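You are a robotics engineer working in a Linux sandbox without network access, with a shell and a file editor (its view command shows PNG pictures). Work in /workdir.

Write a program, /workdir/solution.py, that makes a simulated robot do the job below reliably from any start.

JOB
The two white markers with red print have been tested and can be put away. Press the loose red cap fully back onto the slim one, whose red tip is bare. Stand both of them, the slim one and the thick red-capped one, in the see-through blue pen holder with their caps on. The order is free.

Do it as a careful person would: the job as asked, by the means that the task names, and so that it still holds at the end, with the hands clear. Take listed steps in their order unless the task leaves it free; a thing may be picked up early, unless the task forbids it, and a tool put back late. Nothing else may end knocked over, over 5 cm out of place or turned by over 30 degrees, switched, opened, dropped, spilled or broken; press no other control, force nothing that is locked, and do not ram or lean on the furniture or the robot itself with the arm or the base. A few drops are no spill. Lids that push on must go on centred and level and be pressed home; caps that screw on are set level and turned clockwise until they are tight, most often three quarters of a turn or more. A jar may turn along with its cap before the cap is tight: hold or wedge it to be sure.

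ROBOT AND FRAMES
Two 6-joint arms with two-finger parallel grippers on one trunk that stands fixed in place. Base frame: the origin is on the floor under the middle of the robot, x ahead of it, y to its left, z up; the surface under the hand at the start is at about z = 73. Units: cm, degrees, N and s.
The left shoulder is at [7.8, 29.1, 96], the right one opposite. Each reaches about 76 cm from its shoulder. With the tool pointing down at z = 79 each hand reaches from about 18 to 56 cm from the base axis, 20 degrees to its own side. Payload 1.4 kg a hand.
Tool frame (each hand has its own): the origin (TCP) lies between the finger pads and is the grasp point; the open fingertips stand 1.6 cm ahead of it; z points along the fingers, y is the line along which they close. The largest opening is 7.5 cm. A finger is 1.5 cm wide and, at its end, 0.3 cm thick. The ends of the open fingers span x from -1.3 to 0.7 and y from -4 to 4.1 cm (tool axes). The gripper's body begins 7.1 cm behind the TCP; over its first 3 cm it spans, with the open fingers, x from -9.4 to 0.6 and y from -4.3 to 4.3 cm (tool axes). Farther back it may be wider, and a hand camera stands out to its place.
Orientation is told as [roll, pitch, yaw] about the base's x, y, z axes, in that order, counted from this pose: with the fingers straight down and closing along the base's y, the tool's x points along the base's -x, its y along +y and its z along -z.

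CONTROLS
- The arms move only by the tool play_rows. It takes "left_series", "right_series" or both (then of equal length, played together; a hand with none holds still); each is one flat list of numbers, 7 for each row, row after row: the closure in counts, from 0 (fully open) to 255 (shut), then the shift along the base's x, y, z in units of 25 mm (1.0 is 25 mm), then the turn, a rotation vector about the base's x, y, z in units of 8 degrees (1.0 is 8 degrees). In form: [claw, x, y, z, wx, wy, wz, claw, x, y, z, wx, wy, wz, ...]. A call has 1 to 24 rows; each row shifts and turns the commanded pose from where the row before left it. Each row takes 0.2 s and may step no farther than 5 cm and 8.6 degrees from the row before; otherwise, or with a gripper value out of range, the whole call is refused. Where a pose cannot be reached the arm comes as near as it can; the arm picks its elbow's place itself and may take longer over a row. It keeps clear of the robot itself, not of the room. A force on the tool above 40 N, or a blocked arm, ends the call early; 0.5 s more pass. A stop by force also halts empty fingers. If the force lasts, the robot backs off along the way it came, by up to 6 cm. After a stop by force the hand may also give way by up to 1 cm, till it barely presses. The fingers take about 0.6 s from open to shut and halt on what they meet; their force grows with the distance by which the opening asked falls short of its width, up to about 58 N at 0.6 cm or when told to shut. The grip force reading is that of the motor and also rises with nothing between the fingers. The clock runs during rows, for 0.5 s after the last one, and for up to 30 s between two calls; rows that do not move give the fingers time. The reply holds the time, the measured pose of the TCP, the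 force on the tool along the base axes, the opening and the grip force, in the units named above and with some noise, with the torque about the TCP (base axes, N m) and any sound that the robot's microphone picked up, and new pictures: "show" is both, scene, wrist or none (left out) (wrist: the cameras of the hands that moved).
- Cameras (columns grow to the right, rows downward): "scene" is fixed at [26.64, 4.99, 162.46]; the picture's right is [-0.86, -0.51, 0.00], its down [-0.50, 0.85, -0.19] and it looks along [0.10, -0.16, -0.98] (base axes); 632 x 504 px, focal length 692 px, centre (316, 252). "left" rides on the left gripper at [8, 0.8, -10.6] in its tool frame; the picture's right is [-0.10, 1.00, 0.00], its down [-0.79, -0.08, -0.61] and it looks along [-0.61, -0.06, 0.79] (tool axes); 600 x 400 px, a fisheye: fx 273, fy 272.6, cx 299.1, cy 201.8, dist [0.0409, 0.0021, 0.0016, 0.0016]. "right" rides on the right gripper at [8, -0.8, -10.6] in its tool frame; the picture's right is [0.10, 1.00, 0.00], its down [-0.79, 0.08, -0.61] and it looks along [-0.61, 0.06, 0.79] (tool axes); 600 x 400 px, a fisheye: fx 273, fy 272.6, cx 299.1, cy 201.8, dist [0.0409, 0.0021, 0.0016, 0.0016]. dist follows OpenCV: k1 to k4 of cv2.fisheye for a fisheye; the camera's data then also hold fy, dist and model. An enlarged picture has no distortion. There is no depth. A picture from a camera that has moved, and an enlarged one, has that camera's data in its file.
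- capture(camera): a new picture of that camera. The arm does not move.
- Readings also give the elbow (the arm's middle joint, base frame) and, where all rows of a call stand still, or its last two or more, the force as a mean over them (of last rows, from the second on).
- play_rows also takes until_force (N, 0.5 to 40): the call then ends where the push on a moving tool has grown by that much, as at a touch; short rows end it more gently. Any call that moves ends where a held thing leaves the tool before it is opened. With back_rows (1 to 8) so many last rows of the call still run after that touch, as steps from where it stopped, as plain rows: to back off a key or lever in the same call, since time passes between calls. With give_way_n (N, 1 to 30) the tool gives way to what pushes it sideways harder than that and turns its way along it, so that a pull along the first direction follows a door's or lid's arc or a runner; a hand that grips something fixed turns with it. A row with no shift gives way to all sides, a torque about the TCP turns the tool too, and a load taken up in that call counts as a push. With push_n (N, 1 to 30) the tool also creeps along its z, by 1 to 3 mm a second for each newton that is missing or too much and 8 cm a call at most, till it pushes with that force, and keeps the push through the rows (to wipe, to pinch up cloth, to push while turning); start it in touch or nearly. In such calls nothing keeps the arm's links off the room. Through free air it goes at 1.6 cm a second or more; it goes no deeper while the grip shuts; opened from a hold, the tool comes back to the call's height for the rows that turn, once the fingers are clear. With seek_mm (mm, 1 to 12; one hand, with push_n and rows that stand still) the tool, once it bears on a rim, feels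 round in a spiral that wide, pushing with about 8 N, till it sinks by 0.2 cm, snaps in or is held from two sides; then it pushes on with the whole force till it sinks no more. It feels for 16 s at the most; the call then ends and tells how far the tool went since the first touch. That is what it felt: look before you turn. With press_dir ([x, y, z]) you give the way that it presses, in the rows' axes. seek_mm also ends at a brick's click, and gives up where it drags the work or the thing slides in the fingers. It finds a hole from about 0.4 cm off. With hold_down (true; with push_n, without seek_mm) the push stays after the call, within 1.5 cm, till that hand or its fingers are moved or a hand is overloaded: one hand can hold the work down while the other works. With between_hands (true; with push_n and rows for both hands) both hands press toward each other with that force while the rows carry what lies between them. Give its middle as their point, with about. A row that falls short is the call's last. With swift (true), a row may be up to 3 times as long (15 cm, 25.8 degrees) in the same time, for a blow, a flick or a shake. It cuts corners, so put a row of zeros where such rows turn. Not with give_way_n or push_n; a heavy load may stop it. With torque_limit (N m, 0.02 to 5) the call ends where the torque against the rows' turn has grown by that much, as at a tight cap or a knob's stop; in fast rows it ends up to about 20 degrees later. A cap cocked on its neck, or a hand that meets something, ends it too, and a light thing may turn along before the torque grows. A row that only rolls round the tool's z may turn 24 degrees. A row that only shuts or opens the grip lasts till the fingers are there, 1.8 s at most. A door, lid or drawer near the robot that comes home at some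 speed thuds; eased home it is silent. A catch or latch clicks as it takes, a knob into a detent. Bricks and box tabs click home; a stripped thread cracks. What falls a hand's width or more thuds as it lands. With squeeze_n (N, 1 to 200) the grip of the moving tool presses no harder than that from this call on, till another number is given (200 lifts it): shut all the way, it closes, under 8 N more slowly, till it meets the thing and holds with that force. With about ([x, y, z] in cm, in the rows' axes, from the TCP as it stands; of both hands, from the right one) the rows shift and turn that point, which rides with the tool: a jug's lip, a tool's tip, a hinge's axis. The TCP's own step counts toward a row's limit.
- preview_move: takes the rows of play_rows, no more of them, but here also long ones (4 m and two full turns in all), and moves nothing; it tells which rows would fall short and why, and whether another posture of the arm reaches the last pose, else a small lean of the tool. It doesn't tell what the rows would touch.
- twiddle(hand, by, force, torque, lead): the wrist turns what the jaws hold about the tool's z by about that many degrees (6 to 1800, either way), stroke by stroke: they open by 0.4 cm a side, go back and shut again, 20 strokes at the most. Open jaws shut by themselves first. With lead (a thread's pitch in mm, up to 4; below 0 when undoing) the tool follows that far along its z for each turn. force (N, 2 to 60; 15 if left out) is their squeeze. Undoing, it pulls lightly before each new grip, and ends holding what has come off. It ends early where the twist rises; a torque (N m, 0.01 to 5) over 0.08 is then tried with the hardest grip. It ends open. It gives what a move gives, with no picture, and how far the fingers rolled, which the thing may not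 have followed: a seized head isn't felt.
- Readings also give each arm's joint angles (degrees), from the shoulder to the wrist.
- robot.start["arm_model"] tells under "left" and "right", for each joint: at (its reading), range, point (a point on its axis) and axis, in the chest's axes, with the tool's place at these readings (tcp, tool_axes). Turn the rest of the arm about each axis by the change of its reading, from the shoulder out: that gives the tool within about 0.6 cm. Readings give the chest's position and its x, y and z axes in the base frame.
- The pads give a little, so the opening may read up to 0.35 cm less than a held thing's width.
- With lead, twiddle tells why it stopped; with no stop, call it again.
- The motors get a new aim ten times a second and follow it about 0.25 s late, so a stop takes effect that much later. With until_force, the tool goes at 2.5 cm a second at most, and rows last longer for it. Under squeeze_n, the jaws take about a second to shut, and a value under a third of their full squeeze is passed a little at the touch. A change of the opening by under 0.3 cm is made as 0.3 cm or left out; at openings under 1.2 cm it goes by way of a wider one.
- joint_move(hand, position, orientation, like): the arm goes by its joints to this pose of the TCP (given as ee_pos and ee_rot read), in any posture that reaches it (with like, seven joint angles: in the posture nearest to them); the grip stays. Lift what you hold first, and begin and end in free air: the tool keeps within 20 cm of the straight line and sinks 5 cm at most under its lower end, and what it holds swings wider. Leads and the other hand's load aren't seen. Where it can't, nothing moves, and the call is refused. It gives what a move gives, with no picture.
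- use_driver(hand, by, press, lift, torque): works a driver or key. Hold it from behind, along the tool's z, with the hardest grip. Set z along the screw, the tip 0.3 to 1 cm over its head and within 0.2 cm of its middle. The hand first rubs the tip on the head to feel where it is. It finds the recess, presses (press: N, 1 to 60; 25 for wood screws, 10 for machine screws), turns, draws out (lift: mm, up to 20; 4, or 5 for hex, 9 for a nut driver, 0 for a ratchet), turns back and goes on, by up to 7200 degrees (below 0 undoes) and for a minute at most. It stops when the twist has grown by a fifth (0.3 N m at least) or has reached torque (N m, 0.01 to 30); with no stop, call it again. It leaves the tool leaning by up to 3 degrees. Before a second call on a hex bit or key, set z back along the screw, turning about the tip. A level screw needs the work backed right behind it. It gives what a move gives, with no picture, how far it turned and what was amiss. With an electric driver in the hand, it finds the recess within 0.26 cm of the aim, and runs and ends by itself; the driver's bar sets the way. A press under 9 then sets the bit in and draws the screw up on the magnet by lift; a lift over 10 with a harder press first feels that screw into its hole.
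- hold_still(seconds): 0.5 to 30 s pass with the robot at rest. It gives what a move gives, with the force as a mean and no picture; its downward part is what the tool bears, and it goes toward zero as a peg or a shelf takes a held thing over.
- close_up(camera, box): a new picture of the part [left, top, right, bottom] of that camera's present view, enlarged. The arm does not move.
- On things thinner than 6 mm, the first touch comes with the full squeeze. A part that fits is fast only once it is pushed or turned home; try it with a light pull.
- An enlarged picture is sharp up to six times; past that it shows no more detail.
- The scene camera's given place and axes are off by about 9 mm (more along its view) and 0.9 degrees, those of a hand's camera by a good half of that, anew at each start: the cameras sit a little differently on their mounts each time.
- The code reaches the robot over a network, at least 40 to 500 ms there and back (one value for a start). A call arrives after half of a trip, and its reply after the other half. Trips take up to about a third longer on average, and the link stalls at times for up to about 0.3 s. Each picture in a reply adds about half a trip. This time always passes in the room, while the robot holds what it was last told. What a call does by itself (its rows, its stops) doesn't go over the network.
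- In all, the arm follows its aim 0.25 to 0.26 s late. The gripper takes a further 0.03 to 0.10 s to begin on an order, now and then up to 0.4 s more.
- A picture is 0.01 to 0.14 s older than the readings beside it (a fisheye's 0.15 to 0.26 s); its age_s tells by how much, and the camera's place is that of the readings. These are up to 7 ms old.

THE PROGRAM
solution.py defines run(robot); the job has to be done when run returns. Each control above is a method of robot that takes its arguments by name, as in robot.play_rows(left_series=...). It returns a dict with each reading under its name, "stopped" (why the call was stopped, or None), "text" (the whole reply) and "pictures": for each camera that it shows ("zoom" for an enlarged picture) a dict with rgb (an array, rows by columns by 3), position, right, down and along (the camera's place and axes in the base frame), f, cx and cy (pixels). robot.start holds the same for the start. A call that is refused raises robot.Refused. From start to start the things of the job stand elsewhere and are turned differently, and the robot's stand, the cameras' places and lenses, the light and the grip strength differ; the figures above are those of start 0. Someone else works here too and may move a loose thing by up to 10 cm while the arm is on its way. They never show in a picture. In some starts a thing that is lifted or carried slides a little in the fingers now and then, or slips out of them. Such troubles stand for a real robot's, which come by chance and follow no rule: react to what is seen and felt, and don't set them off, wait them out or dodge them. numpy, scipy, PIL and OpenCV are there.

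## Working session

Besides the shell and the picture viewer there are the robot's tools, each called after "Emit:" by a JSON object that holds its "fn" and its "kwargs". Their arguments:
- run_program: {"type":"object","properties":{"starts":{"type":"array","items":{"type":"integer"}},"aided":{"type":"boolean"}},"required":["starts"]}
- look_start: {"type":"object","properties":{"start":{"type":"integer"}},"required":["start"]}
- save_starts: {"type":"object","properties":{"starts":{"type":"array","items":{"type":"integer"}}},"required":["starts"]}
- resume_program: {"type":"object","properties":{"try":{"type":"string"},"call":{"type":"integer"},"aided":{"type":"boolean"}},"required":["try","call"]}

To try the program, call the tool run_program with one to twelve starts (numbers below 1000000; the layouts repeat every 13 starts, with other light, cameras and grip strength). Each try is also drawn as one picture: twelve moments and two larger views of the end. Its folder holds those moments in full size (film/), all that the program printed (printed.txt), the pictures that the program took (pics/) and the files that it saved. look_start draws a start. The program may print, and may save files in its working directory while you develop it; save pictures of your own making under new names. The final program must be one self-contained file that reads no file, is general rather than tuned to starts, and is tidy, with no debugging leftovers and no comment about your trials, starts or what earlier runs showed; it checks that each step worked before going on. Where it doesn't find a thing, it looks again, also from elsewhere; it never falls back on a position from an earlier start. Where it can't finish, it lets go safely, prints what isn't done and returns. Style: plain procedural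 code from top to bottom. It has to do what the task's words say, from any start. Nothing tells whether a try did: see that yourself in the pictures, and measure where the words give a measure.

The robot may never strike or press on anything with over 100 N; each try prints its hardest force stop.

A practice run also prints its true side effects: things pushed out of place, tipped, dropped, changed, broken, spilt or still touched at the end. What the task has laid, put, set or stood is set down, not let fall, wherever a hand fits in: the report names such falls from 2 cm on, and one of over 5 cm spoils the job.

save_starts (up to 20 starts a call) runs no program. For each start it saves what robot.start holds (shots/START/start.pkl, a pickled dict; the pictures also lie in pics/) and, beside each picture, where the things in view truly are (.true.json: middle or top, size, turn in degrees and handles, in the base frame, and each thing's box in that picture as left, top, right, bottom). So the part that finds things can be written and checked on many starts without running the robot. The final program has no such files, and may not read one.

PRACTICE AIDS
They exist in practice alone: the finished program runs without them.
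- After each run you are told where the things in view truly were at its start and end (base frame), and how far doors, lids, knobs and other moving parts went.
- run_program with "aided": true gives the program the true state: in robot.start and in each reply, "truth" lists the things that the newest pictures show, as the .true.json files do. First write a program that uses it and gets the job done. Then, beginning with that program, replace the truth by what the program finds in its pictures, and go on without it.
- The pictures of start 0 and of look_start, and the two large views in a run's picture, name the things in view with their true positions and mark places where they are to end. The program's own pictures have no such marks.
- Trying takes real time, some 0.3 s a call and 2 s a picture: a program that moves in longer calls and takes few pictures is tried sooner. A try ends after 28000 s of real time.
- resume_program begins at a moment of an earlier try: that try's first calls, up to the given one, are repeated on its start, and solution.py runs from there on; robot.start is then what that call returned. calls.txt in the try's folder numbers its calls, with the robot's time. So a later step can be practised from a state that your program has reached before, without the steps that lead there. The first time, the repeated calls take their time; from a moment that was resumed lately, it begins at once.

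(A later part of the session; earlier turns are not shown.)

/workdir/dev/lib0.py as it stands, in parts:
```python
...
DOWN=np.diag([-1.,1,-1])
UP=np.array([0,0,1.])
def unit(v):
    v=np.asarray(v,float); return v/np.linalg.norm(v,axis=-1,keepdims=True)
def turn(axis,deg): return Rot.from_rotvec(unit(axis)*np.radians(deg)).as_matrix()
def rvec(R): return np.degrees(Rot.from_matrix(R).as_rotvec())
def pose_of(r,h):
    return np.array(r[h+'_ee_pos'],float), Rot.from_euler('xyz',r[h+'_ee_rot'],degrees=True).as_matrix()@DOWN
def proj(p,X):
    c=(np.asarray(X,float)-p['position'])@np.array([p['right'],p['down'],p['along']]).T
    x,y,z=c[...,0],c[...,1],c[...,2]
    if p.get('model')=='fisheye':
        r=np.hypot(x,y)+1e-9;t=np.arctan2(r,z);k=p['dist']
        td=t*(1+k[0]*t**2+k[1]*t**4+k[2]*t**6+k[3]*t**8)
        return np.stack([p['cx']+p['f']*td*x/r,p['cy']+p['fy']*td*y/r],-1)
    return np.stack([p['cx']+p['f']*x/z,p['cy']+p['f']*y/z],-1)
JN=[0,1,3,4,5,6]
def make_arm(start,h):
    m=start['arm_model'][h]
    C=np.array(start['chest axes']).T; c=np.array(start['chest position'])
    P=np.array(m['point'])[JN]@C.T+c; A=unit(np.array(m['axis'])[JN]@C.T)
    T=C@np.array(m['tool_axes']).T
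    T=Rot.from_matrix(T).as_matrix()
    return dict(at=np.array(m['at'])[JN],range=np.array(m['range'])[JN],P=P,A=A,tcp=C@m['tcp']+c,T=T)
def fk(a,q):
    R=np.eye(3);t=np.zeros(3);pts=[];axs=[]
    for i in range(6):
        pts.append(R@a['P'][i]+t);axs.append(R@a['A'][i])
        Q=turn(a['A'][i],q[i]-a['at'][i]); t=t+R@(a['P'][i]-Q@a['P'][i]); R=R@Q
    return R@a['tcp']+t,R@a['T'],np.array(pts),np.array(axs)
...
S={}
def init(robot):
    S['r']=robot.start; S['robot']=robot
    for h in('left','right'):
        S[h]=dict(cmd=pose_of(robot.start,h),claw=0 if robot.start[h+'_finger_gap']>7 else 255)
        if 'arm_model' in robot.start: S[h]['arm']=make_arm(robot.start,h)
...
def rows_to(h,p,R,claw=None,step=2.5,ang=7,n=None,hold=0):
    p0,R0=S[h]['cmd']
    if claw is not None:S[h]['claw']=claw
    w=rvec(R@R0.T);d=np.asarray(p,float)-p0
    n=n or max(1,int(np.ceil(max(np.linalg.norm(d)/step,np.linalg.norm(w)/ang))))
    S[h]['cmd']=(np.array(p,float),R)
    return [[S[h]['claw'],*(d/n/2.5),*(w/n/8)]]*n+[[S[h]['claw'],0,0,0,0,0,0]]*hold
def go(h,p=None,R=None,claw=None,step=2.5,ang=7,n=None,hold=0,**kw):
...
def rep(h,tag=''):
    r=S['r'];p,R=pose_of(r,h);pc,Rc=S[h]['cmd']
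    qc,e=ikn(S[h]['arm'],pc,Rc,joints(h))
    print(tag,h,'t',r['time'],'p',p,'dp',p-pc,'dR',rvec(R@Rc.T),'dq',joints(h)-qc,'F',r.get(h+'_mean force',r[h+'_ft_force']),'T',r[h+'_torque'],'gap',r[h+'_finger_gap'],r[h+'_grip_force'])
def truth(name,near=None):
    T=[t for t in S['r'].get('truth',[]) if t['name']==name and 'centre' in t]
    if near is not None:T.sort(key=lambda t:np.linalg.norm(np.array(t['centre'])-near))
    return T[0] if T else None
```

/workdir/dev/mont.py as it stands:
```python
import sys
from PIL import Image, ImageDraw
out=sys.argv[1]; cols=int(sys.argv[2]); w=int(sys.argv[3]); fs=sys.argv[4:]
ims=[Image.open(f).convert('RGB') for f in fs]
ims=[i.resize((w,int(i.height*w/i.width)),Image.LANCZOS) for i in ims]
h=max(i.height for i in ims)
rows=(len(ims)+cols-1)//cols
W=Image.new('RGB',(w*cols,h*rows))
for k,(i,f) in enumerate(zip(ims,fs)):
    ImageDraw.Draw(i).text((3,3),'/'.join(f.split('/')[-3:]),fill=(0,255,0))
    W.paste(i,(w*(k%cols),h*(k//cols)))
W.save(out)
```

```bash
cd /workdir; head -28 runs/003_start1/printed.txt; ls runs/003_start1/pics;  P=runs/003_start1/pics; python3 dev/mont.py dev/a.png 3 600 $(ls $P/*.png | tail -6)
```

```text
 right t 3.2 p [ 33.12 -21.9   82.29] dp [0.12 0.1  0.29] dR [-0.  -0.3 -0.2] dq [ 0.21 -0.41 -0.19  0.29  0.1   0.33] F [0.14, 0.76, 1.7] T [-0.01, 0.02, -0.02] gap 0.0 43.9
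77 right t 5.6 p [ 33.18 -21.89  77.29] dp [0.18 0.11 0.29] dR [-0.  -0.3 -0.1] dq [ 0.11 -0.38 -0.35  0.43  0.1   0.23] F [0.37, 0.62, 1.52] T [0.02, 0.02, -0.07] gap 0.0 43.1
76 right t 7.1 p [ 33.11 -21.92  76.27] dp [0.11 0.08 0.27] dR [-0.  -0.2 -0.1] dq [ 0.11 -0.33 -0.26  0.39  0.1   0.23] F [-0.04, 0.55, 1.84] T [-0.01, 0.02, -0.04] gap 0.0 42.9
75.5 right t 8.6 p [ 33.21 -21.91  75.84] dp [0.21 0.09 0.34] dR [-0.  -0.3 -0.1] dq [ 0.11 -0.38 -0.33  0.51  0.1   0.23] F [-0.56, 0.79, 1.75] T [-0.04, 0.05, -0.04] gap 0.0 43.4
75 right t 10.1 p [ 33.22 -21.9   75.31] dp [0.22 0.1  0.31] dR [-0.  -0.3 -0.1] dq [ 0.11 -0.44 -0.28  0.42  0.1   0.23] F [-0.37, 0.3, 2.7] T [-0.04, 0.08, -0.01] gap 0.0 43.2
74.5 right t 11.6 p [ 33.28 -21.86  74.77] dp [0.28 0.14 0.27] dR [-0.  -0.4 -0.1] dq [ 0.11 -0.32 -0.41  0.32  0.1   0.23] F [-0.2, 0.61, 2.3] T [0.04, 0.05, -0.02] gap 0.0 43.4
74 right t 13.1 p [ 33.28 -21.86  74.54] dp [0.28 0.14 0.54] dR [-0.  -0.3 -0.1] dq [ 0.11 -0.8  -0.51  1.02  0.1   0.23] F [-0.79, 0.24, 5.77] T [-0.03, -0.08, -0.06] gap 0.0 43.4
73.5 right t 14.6 p [ 33.28 -21.86  74.53] dp [0.28 0.14 1.03] dR [-0.  -0.3 -0.1] dq [ 0.11 -1.6  -0.59  2.    0.1   0.23] F [-2.34, -0.33, 9.55] T [-0.06, -0.1, -0.04] gap 0.0 42.6
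73 right t 16.2 p [ 33.28 -21.86  74.52] dp [0.28 0.14 1.52] dR [ 0.1 -0.3 -0.1] dq [ 0.11 -2.52 -0.75  2.97 -0.1   0.23] F [-3.61, -0.63, 13.59] T [-0.06, -0.16, -0.06] gap 0.0 43.1
72.5 right t 17.7 p [ 33.27 -21.85  74.51] dp [0.27 0.15 2.01] dR [ 0.2 -0.2 -0.1] dq [ 0.01 -3.44 -0.79  3.93 -0.1   0.13] F [-3.65, -0.76, 17.57] T [-0.03, -0.12, -0.04] gap 0.0 43.0
72 right t 19.2 p [ 33.29 -21.85  74.51] dp [0.29 0.15 2.51] dR [ 0.1  0.2 -0.1] dq [ 0.01 -3.98 -1.3   5.48 -0.2   0.13] F [-3.41, -0.87, 20.55] T [-0.03, -0.14, -0.06] gap 0.0 43.4
71.5 right t 20.7 p [ 33.29 -21.84  74.5 ] dp [0.29 0.16 3.  ] dR [ 0.1  0.3 -0.1] dq [ 0.01 -4.82 -1.5   6.62 -0.2   0.13] F [-3.98, -0.95, 24.67] T [0.0, -0.18, -0.04] gap 0.0 42.8
 right t 23.0 p [ 32.65 -22.03  81.61] dp [-0.35 -0.03 -0.39] dR [0. 1. 0.] dq [-0.09  0.69  0.31 -0.11 -0.3   0.03] F [0.66, 0.0, -2.81] T [0.03, -0.05, 0.01] gap 0.0 43.7
 right t 25.5 p [ 41.88 -22.04  81.82] dp [-0.12 -0.04 -0.18] dR [ 0.24  0.9  -0.22] dq [-0.2   0.38 -0.47  0.89 -0.44  0.25] F [1.96, 0.21, -0.49] T [0.04, 0.04, -0.04] gap 0.0 43.1
77 right t 27.9 p [ 42.16 -21.94  77.32] dp [0.16 0.06 0.32] dR [ 0.39  0.1  -0.19] dq [-0.2  -0.42 -0.47  1.   -0.34  0.25] F [-0.23, -0.06, 2.46] T [0.05, 0.07, -0.02] gap 0.0 42.9
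76 right t 29.4 p [ 42.23 -21.9   76.31] dp [0.23 0.1  0.31] dR [ 0.39  0.1  -0.09] dq [-0.1  -0.4  -0.71  1.11 -0.34  0.25] F [0.1, -0.1, 2.52] T [0.05, 0.08, -0.01] gap 0.0 43.2
75.5 right t 30.9 p [ 42.24 -21.88  75.83] dp [0.24 0.12 0.33] dR [ 0.39  0.1  -0.09] dq [-0.1  -0.36 -0.68  1.15 -0.34  0.25] F [0.93, -0.42, 2.31] T [0.06, 0.07, 0.04] gap 0.0 42.6
75 right t 32.4 p [ 42.16 -21.95  75.22] dp [0.16 0.05 0.22] dR [ 0.31 -0.1  -0.15] dq [-0.1  -0.33 -0.34  0.47 -0.14  0.25] F [0.33, -0.56, 2.76] T [0.06, 0.03, 0.02] gap 0.0 43.0
74.5 right t 33.9 p [ 42.17 -21.93  74.77] dp [0.17 0.07 0.27] dR [ 0.31 -0.1  -0.15] dq [ 0.   -0.42 -0.36  0.69 -0.14  0.25] F [-0.16, -0.79, 2.57] T [0.07, 0.07, 0.04] gap 0.0 43.2
74 right t 35.4 p [ 42.06 -21.96  74.22] dp [0.06 0.04 0.22] dR [ 0.31 -0.1  -0.15] dq [ 0.   -0.42 -0.06  0.39 -0.14  0.25] F [-0.14, -0.4, 2.77] T [0.04, 0.05, 0.05] gap 0.0 43.3
73.5 right t 37.0 p [ 42.05 -21.93  73.83] dp [0.05 0.07 0.33] dR [ 0.24 -0.   -0.22] dq [ 0.   -0.73 -0.04  0.67 -0.14  0.25] F [-1.07, -0.95, 3.88] T [0.04, 0.11, 0.02] gap 0.0 43.1
73 right t 38.5 p [ 42.06 -21.93  73.81] dp [0.06 0.07 0.81] dR [ 0.24 -0.1  -0.22] dq [ 0.   -1.85  0.02  1.74 -0.04  0.35] F [-4.77, -1.58, 11.23] T [0.1, 0.06, 0.01] gap 0.0 43.0
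72 right t 40.0 p [ 42.07 -22.    73.74] dp [0.07 0.   1.74] dR [-0.  -0.9 -0.3] dq [ 0.2  -4.02  0.8   2.43  0.56  0.25] F [-13.36, -2.84, 24.77] T [0.14, 0.01, 0.01] gap 0.0 42.6
STOP stopped in row 2 (right hand): the force on the tool passed its limit at 47 N (the readings are from after the stop); the commanded pose is now the measured one
71 right t 41.0 p [ 41.99 -21.97  73.78] dp [0. 0. 0.] dR [0. 0. 0.] dq [ 0.01  0.03 -0.01  0.09 -0.    0.02] F [-4.8, 0.8, 1.1] T [0.02, -0.03, -0.02] gap 0.0 0.5
 right t 43.6 p [ 41.85 -22.11  84.4 ] dp [-0.15 -0.11 -0.6 ] dR [-0.16  0.6  -0.03] dq [-0.13  0.92  0.37 -0.66 -0.07 -0.03] F [-0.97, 0.44, -2.99] T [0.01, -0.05, -0.02] gap 0.0 0.0
 right t 46.6 p [ 35.94 -20.08  84.93] dp [-0.06 -0.08 -0.07] dR [-0.6 -0.   0.1] dq [ 0.04 -0.2   0.14 -0.12  0.59  0.11] F [-4.17, 1.83, 0.38] T [-0.03, -0.02, -0.02] gap 0.0 0.1
77 right t 49.5 p [ 36.34 -20.04  77.23] dp [ 0.34 -0.04  0.23] dR [-0.6 -0.4  0.1] dq [ 0.14 -0.37 -0.56  0.46  0.59  0.11] F [-0.04, 0.8, 1.8] T [-0.04, 0.02, -0.04] gap 0.0 0.1
000_left.json
000_left.png
000_right.json
000_right.png
000_scene.json
000_scene.png
032_scene.json
032_scene.png
051_left.json
051_left.png
051_scene.json
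051_scene.png
052_right.json
052_right.png
052_scene.json
052_scene.png
053_left.json
053_left.png
```

View /workdir/dev/a.png

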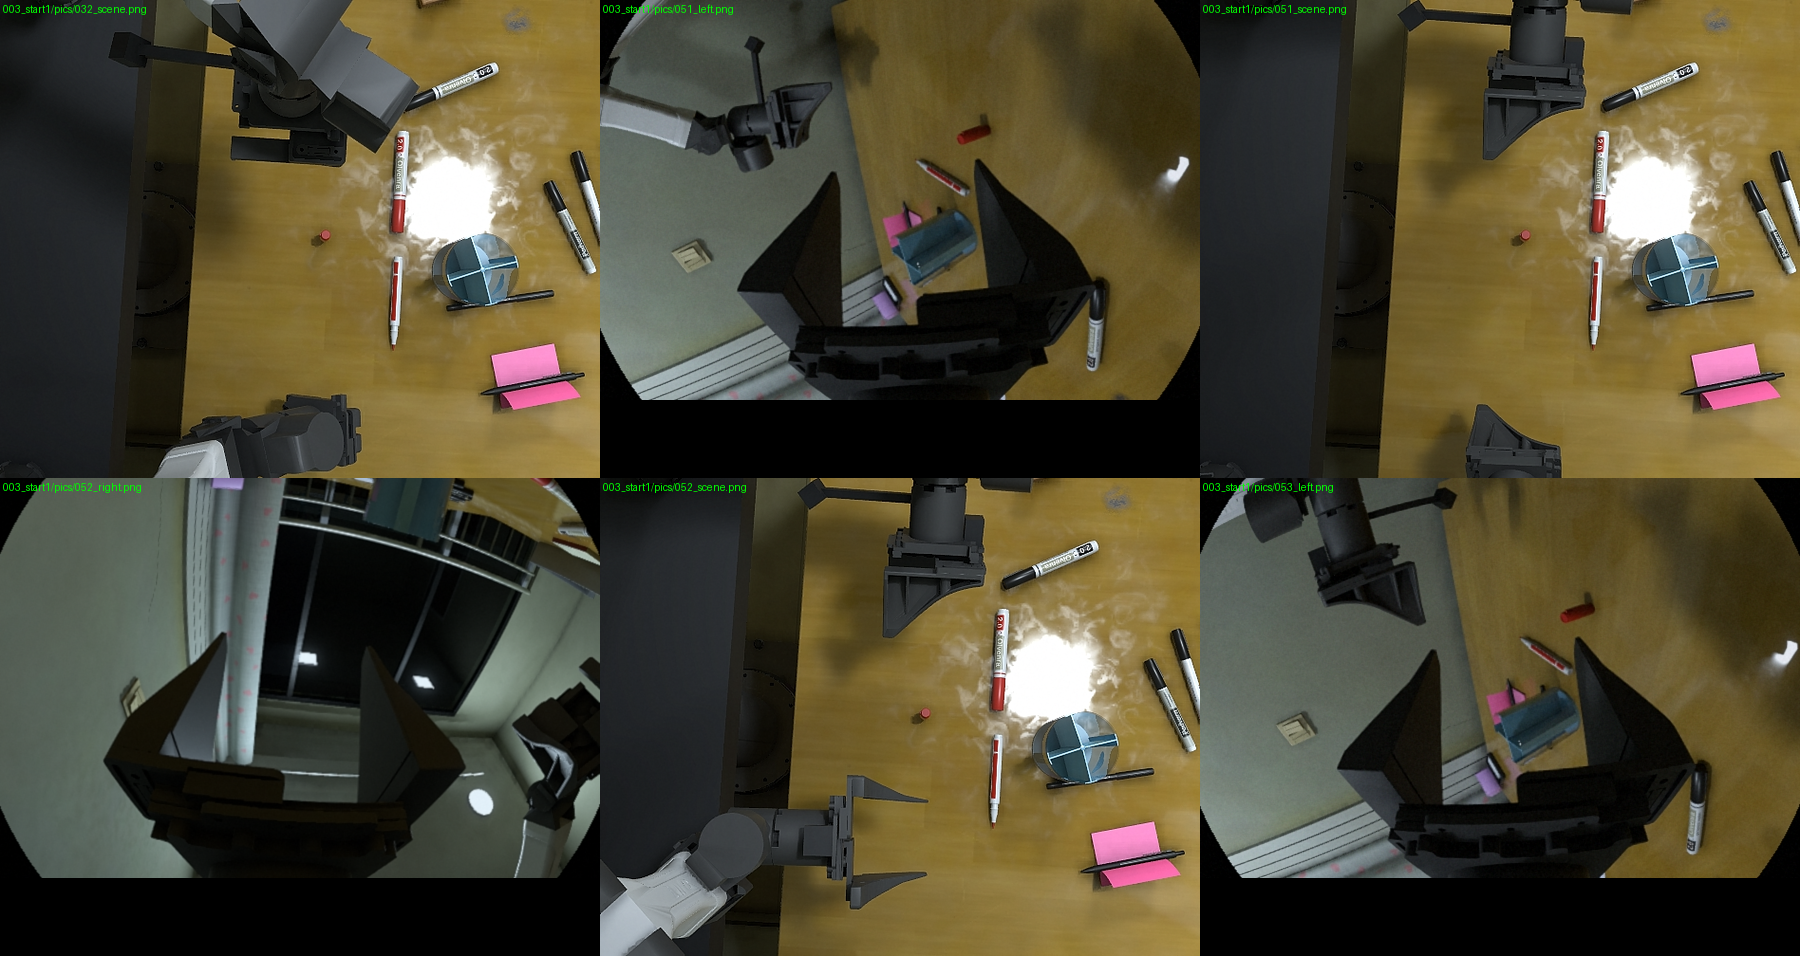

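```bash
cd /workdir; cat >> dev/lib0.py <<'E'
def geom(a):
    P,A=a['P'],a['A']
    W=P[5]+A[5]*((P[4]-P[5])@A[5])
    a['w']=a['T'].T@(W-a['tcp']); a['base']=np.r_[P[0][:2],P[1][2]]
    a['r0']=np.linalg.norm((P[1]-P[0])[:2]); a['L']=[np.linalg.norm(P[2]-P[1]),np.linalg.norm(P[3]-P[2]),np.linalg.norm(W-P[3])]
    z=a['T'][:,2]
    a['sign']=np.array([np.sign(A[0][2]),1,1,1,np.sign(A[4]@np.cross(z,A[1])),np.sign(A[5]@z)])
    a['zero']=a['at']-a['sign']*phys(a,a['tcp'],a['T'])
def phys(a,p,R):
    W=p+R@a['w']-a['base']; az=np.arctan2(W[1],W[0])
    e=np.array([np.cos(az),np.sin(az),0]);n=np.array([-e[1],e[0],0]);z=R[:,2]
    t3=np.arctan2(z@e,z[2])%(2*np.pi); y5=np.arcsin(np.clip(z@n,-1,1))
    l1,l2,l3=a['L']; r=W@e-a['r0']-l3*np.sin(t3); h=W[2]-l3*np.cos(t3); d=np.hypot(r,h)
    if not abs(l1-l2)<d<l1+l2: return np.full(6,np.nan)
    t1=np.arctan2(r,h)-np.arccos((l1*l1+d*d-l2*l2)/(2*l1*d)); el=np.pi-np.arccos((l1*l1+l2*l2-d*d)/(2*l1*l2))
    x0=e*np.cos(t3)-UP*np.sin(t3)
    return np.degrees([az,t1,el,t3-t1-el,y5,np.arctan2(np.cross(x0,R[:,0])@z,x0@R[:,0])])
def ik(a,p,R): return a['zero']+a['sign']*phys(a,np.asarray(p,float),R)
def margin(a,q): 
    m=np.minimum(q-a['range'][:,0],a['range'][:,1]-q); m[2]-=25
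    return -99 if np.isnan(m).any() else m.min()
def jgo(h,p,R,claw=None,hold=0,**kw):
    a=S[h]['arm']; p0,R0=S[h]['cmd']; q0=ik(a,p0,R0); q1=ik(a,p,R)
    assert margin(a,q1)>-10,(q1,)
    for n in range(2,100):
        poses=[fk(a,q0+(q1-q0)*i/n)[:2] for i in range(1,n)]+[(p,R)]
        pr=[(p0,R0)]+poses
        if all(np.linalg.norm(b[0]-c[0])<3.5 and np.linalg.norm(rvec(b[1]@c[1].T))<8 for b,c in zip(pr,poses)):break
    rows=[]
    for pp,RR in poses: rows+=rows_to(h,pp,RR,claw,n=1)
    rows+=[[S[h]['claw'],0,0,0,0,0,0]]*hold
    for i in range(0,len(rows),24):
        r=S['robot'].play_rows(**{h+'_series':[float(x) for row in rows[i:i+24] for x in row]},**(kw if i+24>=len(rows) else {}))
        S['r']=r
        if r['stopped']:
            print('STOP',r['stopped']); S[h]['cmd']=pose_of(r,h); break
    return r
def init2(robot):
    init(robot)
    for h in('left','right'):geom(S[h]['arm'])
def claw(gap): return float(np.clip(255*(1-gap/7.5),0,255))
E
cat > dev/e2.py <<'E'
def run(robot):
    init2(robot); log=[]
    rng=np.random.default_rng(1)
    T={n:truth(n) for n in['red ink slim permanent marker','red ink permanent marker']}
    jgo('left',np.array([28,36,96.]),DOWN); jgo('right',np.array([28,-36,96.]),DOWN)
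    for h,name,yaw,sg in [('right','red ink slim permanent marker',90,-1),('left','red ink permanent marker',-90,1)]:
        c=np.array(T[name]['centre'])
        R=turn(UP,yaw)@turn([0,1,0],-15)@DOWN
        jgo(h,c+[0,0,20],R,claw=claw(4))
        go(h,c+[0,0,8],show='wrist');go(h,c+[0,0,3],show='wrist')
        go(h,c+[0,0,0.3],step=0.7,hold=2,show='wrist');rep(h)
        go(h,claw=255,hold=2,show='wrist');rep(h)
        go(h,c+[0,0,22],show='wrist');rep(h);print(truth(name))
        a=S[h]['arm'];k=0
        while k<26:
            p=np.array([rng.uniform(30,60),sg*rng.uniform(-8,25),rng.uniform(96,104)])
            R=turn(UP,rng.uniform(-100,100))@turn([0,1,0],-rng.uniform(-10,75))@turn(UP,rng.uniform(-90,90))@DOWN
            q=ik(a,p,R)
            if margin(a,q)<8:continue
            q0=ik(a,*S[h]['cmd'])
            pts=np.array([[0,0,2],[10,0,-11],[-10,0,-7],[7,0,0],[-7,0,0]])
            if min((lambda f:(f[0]+pts@f[1].T)[:,2].min())(fk(a,q0+(q-q0)*t)) for t in np.linspace(0,1,12))<87:continue
            r=jgo(h,p,R,hold=1,show='wrist');k+=1
            log.append((h,{k:v for k,v in r.items() if k!='pictures'}))
        jgo(h,np.array([28,36*sg,96.]),DOWN)
    pickle.dump((robot.start['arm_model'],log),open('log.pkl','wb'))
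E
cat dev/lib0.py dev/e2.py > solution.py
python3 -c "
import pickle,sys
sys.path.insert(0,'dev')
from lib0 import *
st=pickle.load(open('shots/3/start.pkl','rb'))
for h in('left','right'):
    a=make_arm(st,h);geom(a);print(a['w'],a['L'],a['sign'],a['zero'],a['r0'])
    for i in range(3):
        q=a['at']+np.random.uniform(-25,25,6);print(q-ik(a,*fk(a,q)[:2]))
"
```

```text
[ -4.4   -0.   -16.63] [np.float64(26.403420562019615), np.float64(25.22001189788427), np.float64(7.401675875600233)] [-1.  1.  1.  1.  1. -1.] [ -0.02  -0.02  13.78 -13.77  90.     0.  ] 1.9946179174368208
[ 0.   -0.    0.01 -0.01 -0.   -0.  ]
[ 0.   -0.    0.01 -0.01  0.    0.  ]
[ 0. -0. -0.  0.  0.  0.]
[ -4.4   -0.   -16.63] [np.float64(26.397814444668256), np.float64(25.22475370726049), np.float64(7.404160017499225)] [ 1.  1.  1.  1. -1.  1.] [  0.03  -0.01  13.78 -13.78  90.     0.01] 1.9997001374726149
[ 0.  0. -0.  0. -0. -0.]
[ 0.  0. -0.  0. -0. -0.]
[ 0.   -0.    0.01 -0.01  0.01 -0.  ]
```

Emit:
{"fn": "run_program", "kwargs": {"starts": [3,11,2], "aided": true}}

```text
start 3: the program ran to its end; ended at 234 s after 71 calls; force stops 0; side effects: marker red is still touched; marker red is still touched; picture: runs/004_start3/film.png
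truly, at the start (base frame, cm): red ink permanent marker middle [39.8, 5.4, 73.8], turned 179.0 degrees; pen holder top [50.2, -4.5, 73.4], turned 12.0 degrees; red ink slim permanent marker middle [40.0, -11.6, 73.6], turned 180.0 degrees; refillable permanent marker cap middle [41.8, 16.4, 73.8], turned 117.0 degrees; black ink refillable permanent marker middle [46.4, 18.7, 73.8], turned 117.0 degrees; rubber stamp middle [44.0, 32.0, 76.9], turned -160.0 degrees; permanent marker cap middle [39.7, 0.3, 73.8], turned 179.0 degrees; slim permanent marker cap middle [29.9, -3.0, 75.1], turned 180.0 degrees; pen holder middle [50.2, -4.5, 78.4], turned 12.0 degrees; fineliner middle [49.3, -10.6, 73.5], turned -139.0 degrees; slim permanent marker cap middle [60.9, 4.3, 73.7], turned 28.0 degrees; slim whiteboard marker cap middle [64.3, 8.5, 73.7], turned 20.0 degrees; fineliner cap middle [52.8, -14.5, 73.6], turned -139.0 degrees; block of packing slips middle [59.0, 37.5, 73.5], turned -172.0 degrees; black ink slim permanent marker middle [63.3, -0.2, 73.7], turned 28.0 degrees; gel pen cap middle [68.2, 9.3, 73.6], turned -163.0 degrees
truly, at the end (base frame, cm): red ink permanent marker middle [28.5, 35.7, 94.8], turned -98.0 degrees; pen holder top [50.2, -4.5, 73.4], turned 12.0 degrees; red ink slim permanent marker middle [28.0, -35.9, 94.9], turned 100.0 degrees; permanent marker cap middle [33.5, 35.8, 93.4], turned -98.0 degrees; rubber stamp middle [44.0, 32.0, 76.9], turned -160.0 degrees; ink pad middle [45.0, 46.0, 73.8], turned 180.0 degrees; refillable permanent marker cap middle [41.8, 16.4, 73.8], turned 117.0 degrees; black ink refillable permanent marker middle [46.4, 18.7, 73.8], turned 117.0 degrees; marker refill pot middle [45.0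, 61.0, 76.5], turned -120.0 degrees; block of packing slips middle [59.0, 37.5, 73.5], turned -172.0 degrees; slim permanent marker cap middle [29.9, -3.0, 75.1], turned 180.0 degrees; curled top note middle [58.7, -22.2, 75.9], its own corners [[63.0, -21.7, 79.0], [54.7, -23.8, 79.0], [54.8, -24.6, 73.6], [63.2, -22.5, 73.6]], 36% lying open; fineliner cap middle [52.8, -14.5, 73.6], turned -139.0 degrees; fineliner middle [49.3, -10.6, 73.5], turned -139.0 degrees; click pen middle [58.0, -21.2, 74.0], turned 104.0 degrees; sticky note pad middle [58.2, -20.2, 73.3], turned -166.0 degrees
truly, parts that move: click pen button slides from 0 (shut) to 8 (open) mm: -0 at the start, -0 to -0 on the way, -0 at the end
 right t 13.5 p [ 40.28 -11.46  74.72] dp [0.28 0.14 0.82] dR [-0.   -0.77 -0.21] dq [ 0.02 -1.2  -0.21  0.66  0.37  0.21] F [-1.11, -0.39, 4.34] T [-0.05, 0.08, -0.02] gap 4.01 0.1
 right t 15.6 p [ 39.58 -11.55  74.66] dp [-0.42  0.05  0.76] dR [ 0.11  0.87 -0.57] dq [ 0.12 -1.2  -0.01  1.86 -0.43  0.71] F [-0.96, -0.21, 4.64] T [-0.01, 0.05, 0.0] gap 1.16 57.1
 right t 18.4 p [ 39.75 -11.67  95.05] dp [-0.25 -0.07 -0.55] dR [-0.1   0.87 -0.07] dq [-0.08  0.3   0.78 -0.22 -0.33  0.11] F [-4.2, -2.4, -3.6] T [0.06, -0.03, 0.01] gap 1.16 56.6
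{'name': 'red ink slim permanent marker', 'centre': [39.8, -11.5, 94.1], 'size': [1.3, 1.3, 12.7], 'yaw': -179.0, 'tilt': 89, 'foot_top_z': [93.1, 95.1]}
 left t 130.8 p [40.1   5.21 74.94] dp [ 0.3  -0.19  0.84] dR [-0.2  -0.87  0.53] dq [ 0.12 -1.01 -0.28  0.45  0.38  0.56] F [0.35, -0.24, 3.96] T [0.08, 0.04, 0.03] gap 4.01 0.2
 left t 132.8 p [40.27  5.16 74.92] dp [ 0.47 -0.24  0.82] dR [-0.4  -1.16  0.31] dq [ 0.02 -1.01 -0.28  0.05  0.38  0.26] F [-1.58, 1.15, 2.39] T [0.04, -0.04, 0.03] gap 1.52 56.9
 left t 135.6 p [39.84  5.6  95.2 ] dp [ 0.04  0.2  -0.6 ] dR [0.9  0.58 0.25] dq [-0.08  0.92 -0.05  0.19  0.38  0.06] F [-5.0, 2.9, -3.5] T [0.02, -0.09, -0.01] gap 1.52 57.5
{'name': 'red ink permanent marker', 'centre': [39.8, 5.8, 94.1], 'size': [1.7, 1.7, 12.9], 'yaw': -178.0, 'tilt': 91, 'foot_top_z': [92.8, 95.3]}

start 11: the program ran to its end; ended at 208 s after 71 calls; force stops 0; side effects: marker red is still touched; marker red is still touched; picture: runs/004_start11/film.png
truly, at the start (base frame, cm): red ink permanent marker middle [39.8, 0.4, 73.8], turned 179.0 degrees; pen holder top [49.8, -11.6, 73.4], turned 9.0 degrees; red ink slim permanent marker middle [40.0, -16.6, 73.6], turned 180.0 degrees; ink pad middle [45.0, 41.0, 73.8], turned 180.0 degrees; rubber stamp middle [44.0, 27.0, 76.9], turned -160.0 degrees; marker refill pot middle [45.0, 56.0, 76.5], turned -120.0 degrees; slim permanent marker cap middle [29.9, -8.0, 75.1], turned 180.0 degrees; fineliner cap middle [47.4, -23.4, 73.5], turned 12.0 degrees; fineliner middle [46.3, -18.3, 73.5], turned 12.0 degrees; pen holder middle [49.8, -11.6, 78.4], turned 9.0 degrees; permanent marker cap middle [39.7, -4.7, 73.8], turned 179.0 degrees; mesh pen pot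 middle [45.5, 69.0, 77.9], turned 180.0 degrees; curled top note middle [58.7, -27.2, 75.9], its own corners [[63.0, -26.7, 79.0], [54.7, -28.8, 79.0], [54.8, -29.6, 73.6], [63.2, -27.5, 73.6]], 36% lying open; click pen middle [58.0, -26.2, 74.0], turned 104.0 degrees; block of packing slips middle [59.0, 32.5, 73.5], turned -172.0 degrees; sticky note pad middle [58.2, -25.2, 73.3], turned -166.0 degrees
truly, at the end (base frame, cm): red ink permanent marker middle [26.9, 36.5, 95.0], turned -101.0 degrees; pen holder top [49.8, -11.6, 73.4], turned 9.0 degrees; red ink slim permanent marker middle [27.7, -36.1, 95.1], turned 101.0 degrees; permanent marker cap middle [31.9, 36.1, 93.9], turned -101.0 degrees; rubber stamp middle [44.0, 27.0, 76.9], turned -160.0 degrees; ink pad middle [45.0, 41.0, 73.8], turned 180.0 degrees; fineliner cap middle [47.4, -23.4, 73.5], turned 12.0 degrees; marker refill pot middle [45.0, 56.0, 76.5], turned -120.0 degrees; fineliner middle [46.3, -18.3, 73.5], turned 12.0 degrees; slim permanent marker cap middle [29.9, -8.0, 75.1], turned 180.0 degrees; refillable permanent marker cap middle [41.8, 11.4, 73.8], turned 117.0 degrees; black ink refillable permanent marker middle [46.4, 13.7, 73.8], turned 117.0 degrees; pen holder middle [49.8, -11.6, 78.4], turned 9.0 degrees; curled top note middle [58.7, -27.2, 75.9], its own corners [[63.0, -26.7, 79.0], [54.7, -28.8, 79.0], [54.8, -29.6, 73.6], [63.2, -27.5, 73.6]], 36% lying open; block of packing slips middle [59.0, 32.5, 73.5], turned -172.0 degrees; click pen middle [58.0, -26.2, 74.0], turned 104.0 degrees
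truly, parts that move: click pen button slides from 0 (shut) to 8 (open) mm: -0 at the start, -0 to -0 on the way, -0 at the end
 right t 10.0 p [ 40.21 -16.55  74.63] dp [0.21 0.05 0.73] dR [-0.2  -0.48 -0.23] dq [ 0.03 -1.04 -0.31  0.85  0.34  0.27] F [-2.35, -1.32, 5.31] T [0.03, 0.0, 0.01] gap 4.0 0.1
 right t 11.5 p [ 39.32 -16.65  74.57] dp [-0.68 -0.05  0.67] dR [-0.39  1.45 -0.62] dq [ 0.13 -1.14 -0.01  2.45 -0.16  0.87] F [-1.31, -0.67, 5.25] T [0.05, 0.02, 0.04] gap 1.15 54.4
 right t 13.9 p [ 39.79 -16.55  94.92] dp [-0.21  0.05 -0.68] dR [-0.19  0.97 -0.34] dq [ 0.03  0.61  0.73 -0.44 -0.16  0.47] F [-0.3, -0.2, -2.1] T [0.06, -0.03, -0.02] gap 1.15 54.6
{'name': 'red ink slim permanent marker', 'centre': [40.0, -16.4, 94.2], 'size': [1.3, 1.3, 12.7], 'yaw': -178.0, 'tilt': 91, 'foot_top_z': [93.2, 95.2]}
 left t 115.7 p [40.02  0.18 74.78] dp [ 0.22 -0.22  0.68] dR [-0.3  -0.68  0.18] dq [ 0.16 -0.8  -0.15  0.15  0.24  0.26] F [-0.23, -0.41, 2.71] T [0.08, 0.03, 0.0] gap 4.0 0.1
 left t 117.2 p [39.71  0.34 74.66] dp [-0.09 -0.06  0.56] dR [-0.    0.19  0.25] dq [ 0.06 -0.7  -0.25  0.95 -0.06  0.36] F [-3.86, 2.17, 2.38] T [0.01, -0.08, 0.0] gap 1.51 54.8
 left t 119.7 p [39.76  0.56 95.16] dp [-0.04  0.16 -0.64] dR [0.5  0.68 0.12] dq [-0.14  0.4   0.7  -0.3  -0.06 -0.04] F [-1.1, 2.5, -3.2] T [-0.03, -0.04, -0.02] gap 1.51 55.0
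{'name': 'red ink permanent marker', 'centre': [39.9, 0.5, 94.2], 'size': [1.7, 1.7, 12.9], 'yaw': 176.0, 'tilt': 90, 'foot_top_z': [93.1, 95.4]}

start 2: the program ran to its end; ended at 205 s after 71 calls; force stops 0; side effects: marker red is still touched; picture: runs/004_start2/film.png
truly, at the start (base frame, cm): red ink permanent marker middle [39.8, 10.4, 73.8], turned 179.0 degrees; pen holder top [48.6, -3.0, 73.4], turned 45.0 degrees; red ink slim permanent marker middle [40.0, -6.6, 73.6], turned 180.0 degrees; slim permanent marker cap middle [29.9, 2.0, 75.1], turned 180.0 degrees; pen holder middle [48.6, -3.0, 78.4], turned 45.0 degrees; refillable permanent marker cap middle [41.8, 21.4, 73.8], turned 117.0 degrees; permanent marker cap middle [39.7, 5.3, 73.8], turned 179.0 degrees; fineliner middle [51.1, -8.6, 73.5], turned -106.0 degrees; black ink refillable permanent marker middle [46.4, 23.7, 73.8], turned 117.0 degrees; fineliner cap middle [56.2, -10.0, 73.6], turned -106.0 degrees; curled top note middle [58.7, -17.2, 75.9], its own corners [[63.0, -16.7, 79.0], [54.7, -18.8, 79.0], [54.8, -19.6, 73.6], [63.2, -17.5, 73.6]], 36% lying open; rubber stamp middle [44.0, 37.0, 76.9], turned -160.0 degrees; click pen middle [58.0, -16.2, 74.0], turned 104.0 degrees; sticky note pad middle [58.2, -15.2, 73.3], turned -166.0 degrees; slim permanent marker cap middle [60.9, 9.3, 73.7], turned 28.0 degrees; slim whiteboard marker cap middle [64.3, 13.5, 73.7], turned 20.0 degrees
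truly, at the end (base frame, cm): red ink permanent marker middle [27.3, 36.2, 95.0], turned -102.0 degrees; pen holder top [50.4, -2.1, 73.4], turned 41.0 degrees; red ink slim permanent marker middle [39.0, -6.6, 73.6], turned -1.0 degrees; permanent marker cap middle [32.3, 35.9, 93.7], turned -102.0 degrees; rubber stamp middle [44.0, 37.0, 76.9], turned -160.0 degrees; refillable permanent marker cap middle [41.8, 21.4, 73.8], turned 117.0 degrees; black ink refillable permanent marker middle [46.4, 23.7, 73.8], turned 117.0 degrees; ink pad middle [45.0, 51.0, 73.8], turned 180.0 degrees; block of packing slips middle [59.0, 42.5, 73.5], turned -172.0 degrees; slim permanent marker cap middle [29.9, 2.0, 75.1], turned 180.0 degrees; marker refill pot middle [45.0, 66.0, 76.5], turned -120.0 degrees; curled top note middle [58.7, -17.2, 75.9], its own corners [[63.0, -16.7, 79.0], [54.7, -18.8, 79.0], [54.8, -19.6, 73.6], [63.2, -17.5, 73.6]], 36% lying open; fineliner middle [51.1, -8.6, 73.5], turned -106.0 degrees; click pen middle [58.0, -16.2, 74.0], turned 104.0 degrees; sticky note pad middle [58.2, -15.2, 73.3], turned -166.0 degrees; pen holder middle [50.4, -2.1, 78.4], turned 41.0 degrees
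truly, parts that move: click pen button slides from 0 (shut) to 8 (open) mm: -0 at the start, -0 to -0 on the way, -0 at the end
 right t 11.7 p [42.37 -4.99 77.14] dp [2.37 1.61 3.24] dR [ 3.46 -5.42 -0.34] dq [ 0.11 -3.71 -1.38 -1.39  0.32  0.4 ] F [-3.56, -1.98, 11.46] T [0.32, -0.39, -0.1] gap 3.98 0.0
 right t 13.1 p [40.96 -5.94 74.73] dp [0.96 0.66 0.83] dR [ 1.01 -2.02 -0.06] dq [ 0.11 -0.71 -0.88 -0.69  0.32  0.2 ] F [0.39, 0.46, 4.74] T [-0.04, -0.06, -0.01] gap 0.0 38.7
 right t 15.7 p [39.92 -6.75 94.72] dp [-0.08 -0.15 -0.88] dR [-0.8   0.58  0.05] dq [ 0.01  0.65  0.98 -0.61  0.32 -0.1 ] F [-4.6, -3.9, -4.2] T [0.06, -0.06, 0.02] gap 0.0 38.8
{'name': 'red ink slim permanent marker', 'centre': [39.0, -6.6, 73.6], 'size': [1.3, 1.3, 12.7], 'yaw': -1.0, 'tilt': 90, 'foot_top_z': [72.7, 74.5]}
 left t 115.0 p [40.14 10.35 74.64] dp [ 0.34 -0.05  0.54] dR [ 0.1  -0.48  0.23] dq [-0.03 -0.48 -0.74  0.76  0.25  0.18] F [-0.16, -0.06, 3.72] T [0.06, 0.06, 0.0] gap 4.0 0.7
 left t 116.5 p [39.31 10.46 74.56] dp [-0.49  0.06  0.46] dR [0.2  1.35 0.04] dq [ 0.07 -0.58 -0.44  2.26 -0.45  0.18] F [0.41, -0.36, 3.79] T [0.0, 0.05, -0.04] gap 1.52 50.2
 left t 118.9 p [39.7  10.38 94.94] dp [-0.1  -0.02 -0.86] dR [ 0.2   1.26 -0.13] dq [-0.03  1.    0.4  -0.26 -0.45 -0.12] F [-1.0, 1.1, -2.0] T [-0.08, -0.02, -0.01] gap 1.52 50.5
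{'name': 'red ink permanent marker', 'centre': [39.8, 10.2, 94.1], 'size': [1.7, 1.7, 12.9], 'yaw': 176.0, 'tilt': 90, 'foot_top_z': [92.9, 95.3]}
```

```bash
cd /workdir; cat > dev/fiterr.py <<'E'
import sys,pickle
sys.path.insert(0,'dev')
from lib0 import *
for s in [3,11,2]:
    am,log=pickle.load(open(f'runs/004_start{s}/log.pkl','rb'))
    st=pickle.load(open(f'shots/{s}/start.pkl','rb'))
    for h,name in [('right','red ink slim permanent marker'),('left','red ink permanent marker')]:
        if s==2 and h=='right':continue
        a=make_arm(st,h);geom(a)
        D=[]
        for hh,r in log:
            if hh!=h:continue
            t=[t for t in r['truth'] if t['name']==name]
            if not t:continue
            t=t[0];p,R=pose_of(r,h);q=np.array(r[h+'_joint angles'])[JN]
            c=[t for t in r['truth'] if t['name']=='permanent marker cap']
            D.append((p,R,q,np.array(t['centre']),t['tilt'],t['yaw'],np.array(c[0]['centre']) if c and h=='left' else None))
        loc=np.array([d[1].T@(d[3]-d[0]) for d in D])
        print(s,h,len(D),'centre in read tool',loc.mean(0),'sd',loc.std(0))
        def model(x,d,mode):
            p,R,q=d[:3]
            if mode>0:
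                p0,R0,pts,axs=fk(a,q)
                dq=x[6:12].copy()
                if mode>1:
                    com=[(pts[2],.6),(pts[3],.8),(p0-R0[:,2]*12-R0[:,0]*4,1.)]
                    for j,(lo,k) in enumerate([(0,1),(1,2),(2,3),(2,4),(2,5)]):
                        dq[k]+=x[12+min(j,2)]*sum(np.cross(c-pts[k],[0,0,-m])@axs[k] for c,m in com[lo:])/50
                p1,R1=fk(a,q+dq)[:2];p=p+p1-p0;R=R1@R0.T@R
            return p+R@x[:3],R@unit(np.array([1 if h=='right' else -1,x[3],x[4]]))
        def res(x,mode):
            o=[]
            for d in D:
                c,u=model(x,d,mode);o+=list(c-d[3]);o.append(0.1*(np.degrees(np.arccos(u[2]))-d[4]))
                if d[6] is not None:o+=list(c+5.1*u-d[6])
                else:o+=[0,0,0]
            return np.r_[o,x[5:]*0.02]
        for mode in(0,1,2):
            r=least_squares(res,np.zeros(15),args=(mode,))
            f=r.fun[:-10].reshape(-1,7)
            print('  mode',mode,'rms',np.sqrt((f**2).mean(0)),'max',abs(f[:,:3]).max().round(2),'x',r.x)
E
python3 dev/fiterr.py
```

```text
3 right 26 centre in read tool [ 0.11 -0.01  0.95] sd [0.14 0.15 0.17]
  mode 0 rms [0.14 0.14 0.18 0.09 0.   0.   0.  ] max 0.32 x [ 0.11 -0.01  0.95 -0.03 -0.26  0.    0.    0.    0.    0.    0.    0.    0.    0.    0.  ]
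  mode 1 rms [0.07 0.09 0.11 0.05 0.   0.   0.  ] max 0.19 x [ 0.01  0.02  0.81 -0.01 -0.26  0.    0.52  0.07  0.28 -0.11  1.09 -0.29  0.    0.    0.  ]
  mode 2 rms [0.07 0.09 0.1  0.05 0.   0.   0.  ] max 0.18 x [ 0.02  0.01  0.88 -0.01 -0.26  0.    0.51  0.   -0.32 -0.16  1.04 -0.29 -0.01  0.54  1.83]
3 left 26 centre in read tool [-0.26  0.3   1.5 ] sd [0.46 0.51 0.24]
  mode 0 rms [0.28 0.55 0.4  0.12 0.28 0.57 0.42] max 1.22 x [-0.29  0.29  1.51  0.02  0.27  0.    0.    0.    0.    0.    0.    0.    0.    0.    0.  ]
  mode 1 rms [0.15 0.27 0.18 0.04 0.16 0.26 0.16] max 0.63 x [-0.57 -0.15  1.35  0.02  0.25  0.   -0.69  0.85 -0.91  2.17 -0.07 -0.3   0.    0.    0.  ]
  mode 2 rms [0.11 0.28 0.09 0.05 0.13 0.27 0.08] max 0.65 x [-0.56 -0.13  1.42  0.03  0.25 -0.   -0.66  1.53 -3.74  2.2  -0.01 -0.37 -0.48  2.59  2.4 ]
11 right 26 centre in read tool [0.41 0.01 0.46] sd [0.49 0.38 0.23]
  mode 0 rms [0.28 0.53 0.26 0.08 0.   0.   0.  ] max 0.96 x [ 0.41  0.01  0.46 -0.07 -0.24  0.    0.    0.    0.    0.    0.    0.    0.    0.    0.  ]
  mode 1 rms [0.12 0.17 0.15 0.06 0.   0.   0.  ] max 0.38 x [ 0.42 -0.28  0.44 -0.08 -0.25 -0.    0.46 -0.22  0.39 -0.95 -0.99 -0.11  0.    0.    0.  ]
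  mode 2 rms [0.11 0.18 0.11 0.06 0.   0.   0.  ] max 0.39 x [ 0.43 -0.28  0.48 -0.08 -0.25  0.    0.46 -0.89  3.   -1.25 -0.96  0.    0.34 -2.41  1.76]
11 left 26 centre in read tool [ 0.81 -0.03  0.26] sd [0.46 0.3  0.36]
  mode 0 rms [0.29 0.46 0.37 0.11 0.27 0.51 0.36] max 0.91 x [ 0.79 -0.03  0.29 -0.08  0.23  0.    0.    0.    0.    0.    0.    0.    0.    0.    0.  ]
  mode 1 rms [0.15 0.18 0.21 0.04 0.12 0.2  0.21] max 0.45 x [ 0.82  0.35  0.4  -0.08  0.25 -0.    1.18 -0.97  1.43 -1.99  0.99  0.25  0.    0.    0.  ]
  mode 2 rms [0.14 0.18 0.16 0.04 0.12 0.21 0.15] max 0.35 x [ 0.82  0.33  0.39 -0.08  0.25  0.    1.1  -1.97  1.96 -2.18  0.77  0.15  0.58 -0.13 -2.28]
2 left 26 centre in read tool [ 0.64 -0.12  0.36] sd [0.45 0.35 0.25]
  mode 0 rms [0.37 0.36 0.35 0.14 0.3  0.41 0.4 ] max 0.94 x [ 0.62 -0.15  0.39 -0.06  0.28  0.    0.    0.    0.    0.    0.    0.    0.    0.    0.  ]
  mode 1 rms [0.13 0.15 0.22 0.04 0.09 0.15 0.23] max 0.52 x [ 0.57  0.35  0.43 -0.08  0.3  -0.    0.05 -1.01  1.71 -2.22 -1.94  0.72  0.    0.    0.  ]
  mode 2 rms [0.12 0.15 0.15 0.05 0.09 0.16 0.15] max 0.32 x [ 0.56  0.32  0.4  -0.08  0.3   0.   -0.06 -2.25  1.99 -2.43 -2.22  0.57  0.72  0.25 -3.49]
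```

```bash
cd /workdir; cat > dev/pic.py <<'E'
import json,numpy as np,cv2
def load(f):
    f=f.replace('.png','')
    p=json.load(open(f+'.json'))
    for k in('position','right','down','along','dist'):
        if k in p:p[k]=np.array(p[k])
    p['rgb']=cv2.imread(f+'.png')[:,:,::-1].copy()
    return p
E
cat > dev/prof.py <<'E'
import sys;sys.path.insert(0,'dev')
from lib0 import *
from pic import load
def back(p,uv,z):
    d=p['along']+p['right']*(uv[0]-p['cx'])/p['f']+p['down']*(uv[1]-p['cy'])/p['f']
    return p['position']+d*(z-p['position'][2])/d[2]
k=632/600
out=[]
for f,a,b,z in [('002',(342,35),(323,401),73.65),('004',(344,12),(322,376),73.85)]:
    p=load(f'runs/002_start1/pics/{f}_zoom')
    A=back(p,np.array(a)*k,z);B=back(p,np.array(b)*k,z);print(A,B,np.linalg.norm(A-B))
    u=unit(B-A);n=np.cross(UP,u)
    s,t=np.meshgrid(np.arange(-50,1450)/100,np.arange(-130,130)/100)
    m=proj(p,A+s[...,None]*u+t[...,None]*n).astype(np.float32)
    im=cv2.remap(p['rgb'],m[...,0],m[...,1],cv2.INTER_CUBIC)
    for i in range(15):
        cv2.line(im,(50+i*100,0),(50+i*100,30),(0,255,0),1);cv2.putText(im,str(i),(53+i*100,20),0,.5,(0,255,0))
        cv2.line(im,(100+i*100,0),(100+i*100,15),(0,255,0),1)
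    for t in(-100,-50,0,50,100):cv2.line(im,(1400,130+t),(1500,130+t),(0,255,0),1);cv2.line(im,(0,130+t),(40,130+t),(0,255,0),1)
    out.append(im)
p=load('runs/002_start1/pics/003_zoom');A=back(p,np.array([365,218])*k,83.9);print(A)
u=np.array([np.cos(np.radians(71)),np.sin(np.radians(71)),0]);n=np.cross(u,UP)
s,t=np.meshgrid(np.arange(-375,375)/75,np.arange(-375,375)/75)
m=proj(p,A+s[...,None]*u+t[...,None]*n).astype(np.float32)
im=cv2.remap(p['rgb'],m[...,0],m[...,1],cv2.INTER_CUBIC)
for i in range(11):cv2.line(im,(i*75,330),(i*75,345),(0,255,0),1);cv2.line(im,(330,i*75),(345,i*75),(0,255,0),1)
im2=cv2.resize(load('runs/002_start1/pics/006_zoom')['rgb'],(750,750))
out.append(np.hstack([im,np.clip(im2*1.8,0,255).astype(np.uint8)]))
cv2.imwrite('dev/a.png',np.vstack(out)[:,:,::-1])
E
python3 dev/prof.py
```

```text
[51.06  0.65 73.65] [ 50.97 -12.06  73.65] 12.708163855696057
[50.98 17.82 73.85] [50.76  3.91 73.85] 13.911623473183694
[59.76 -0.82 83.9 ]
```

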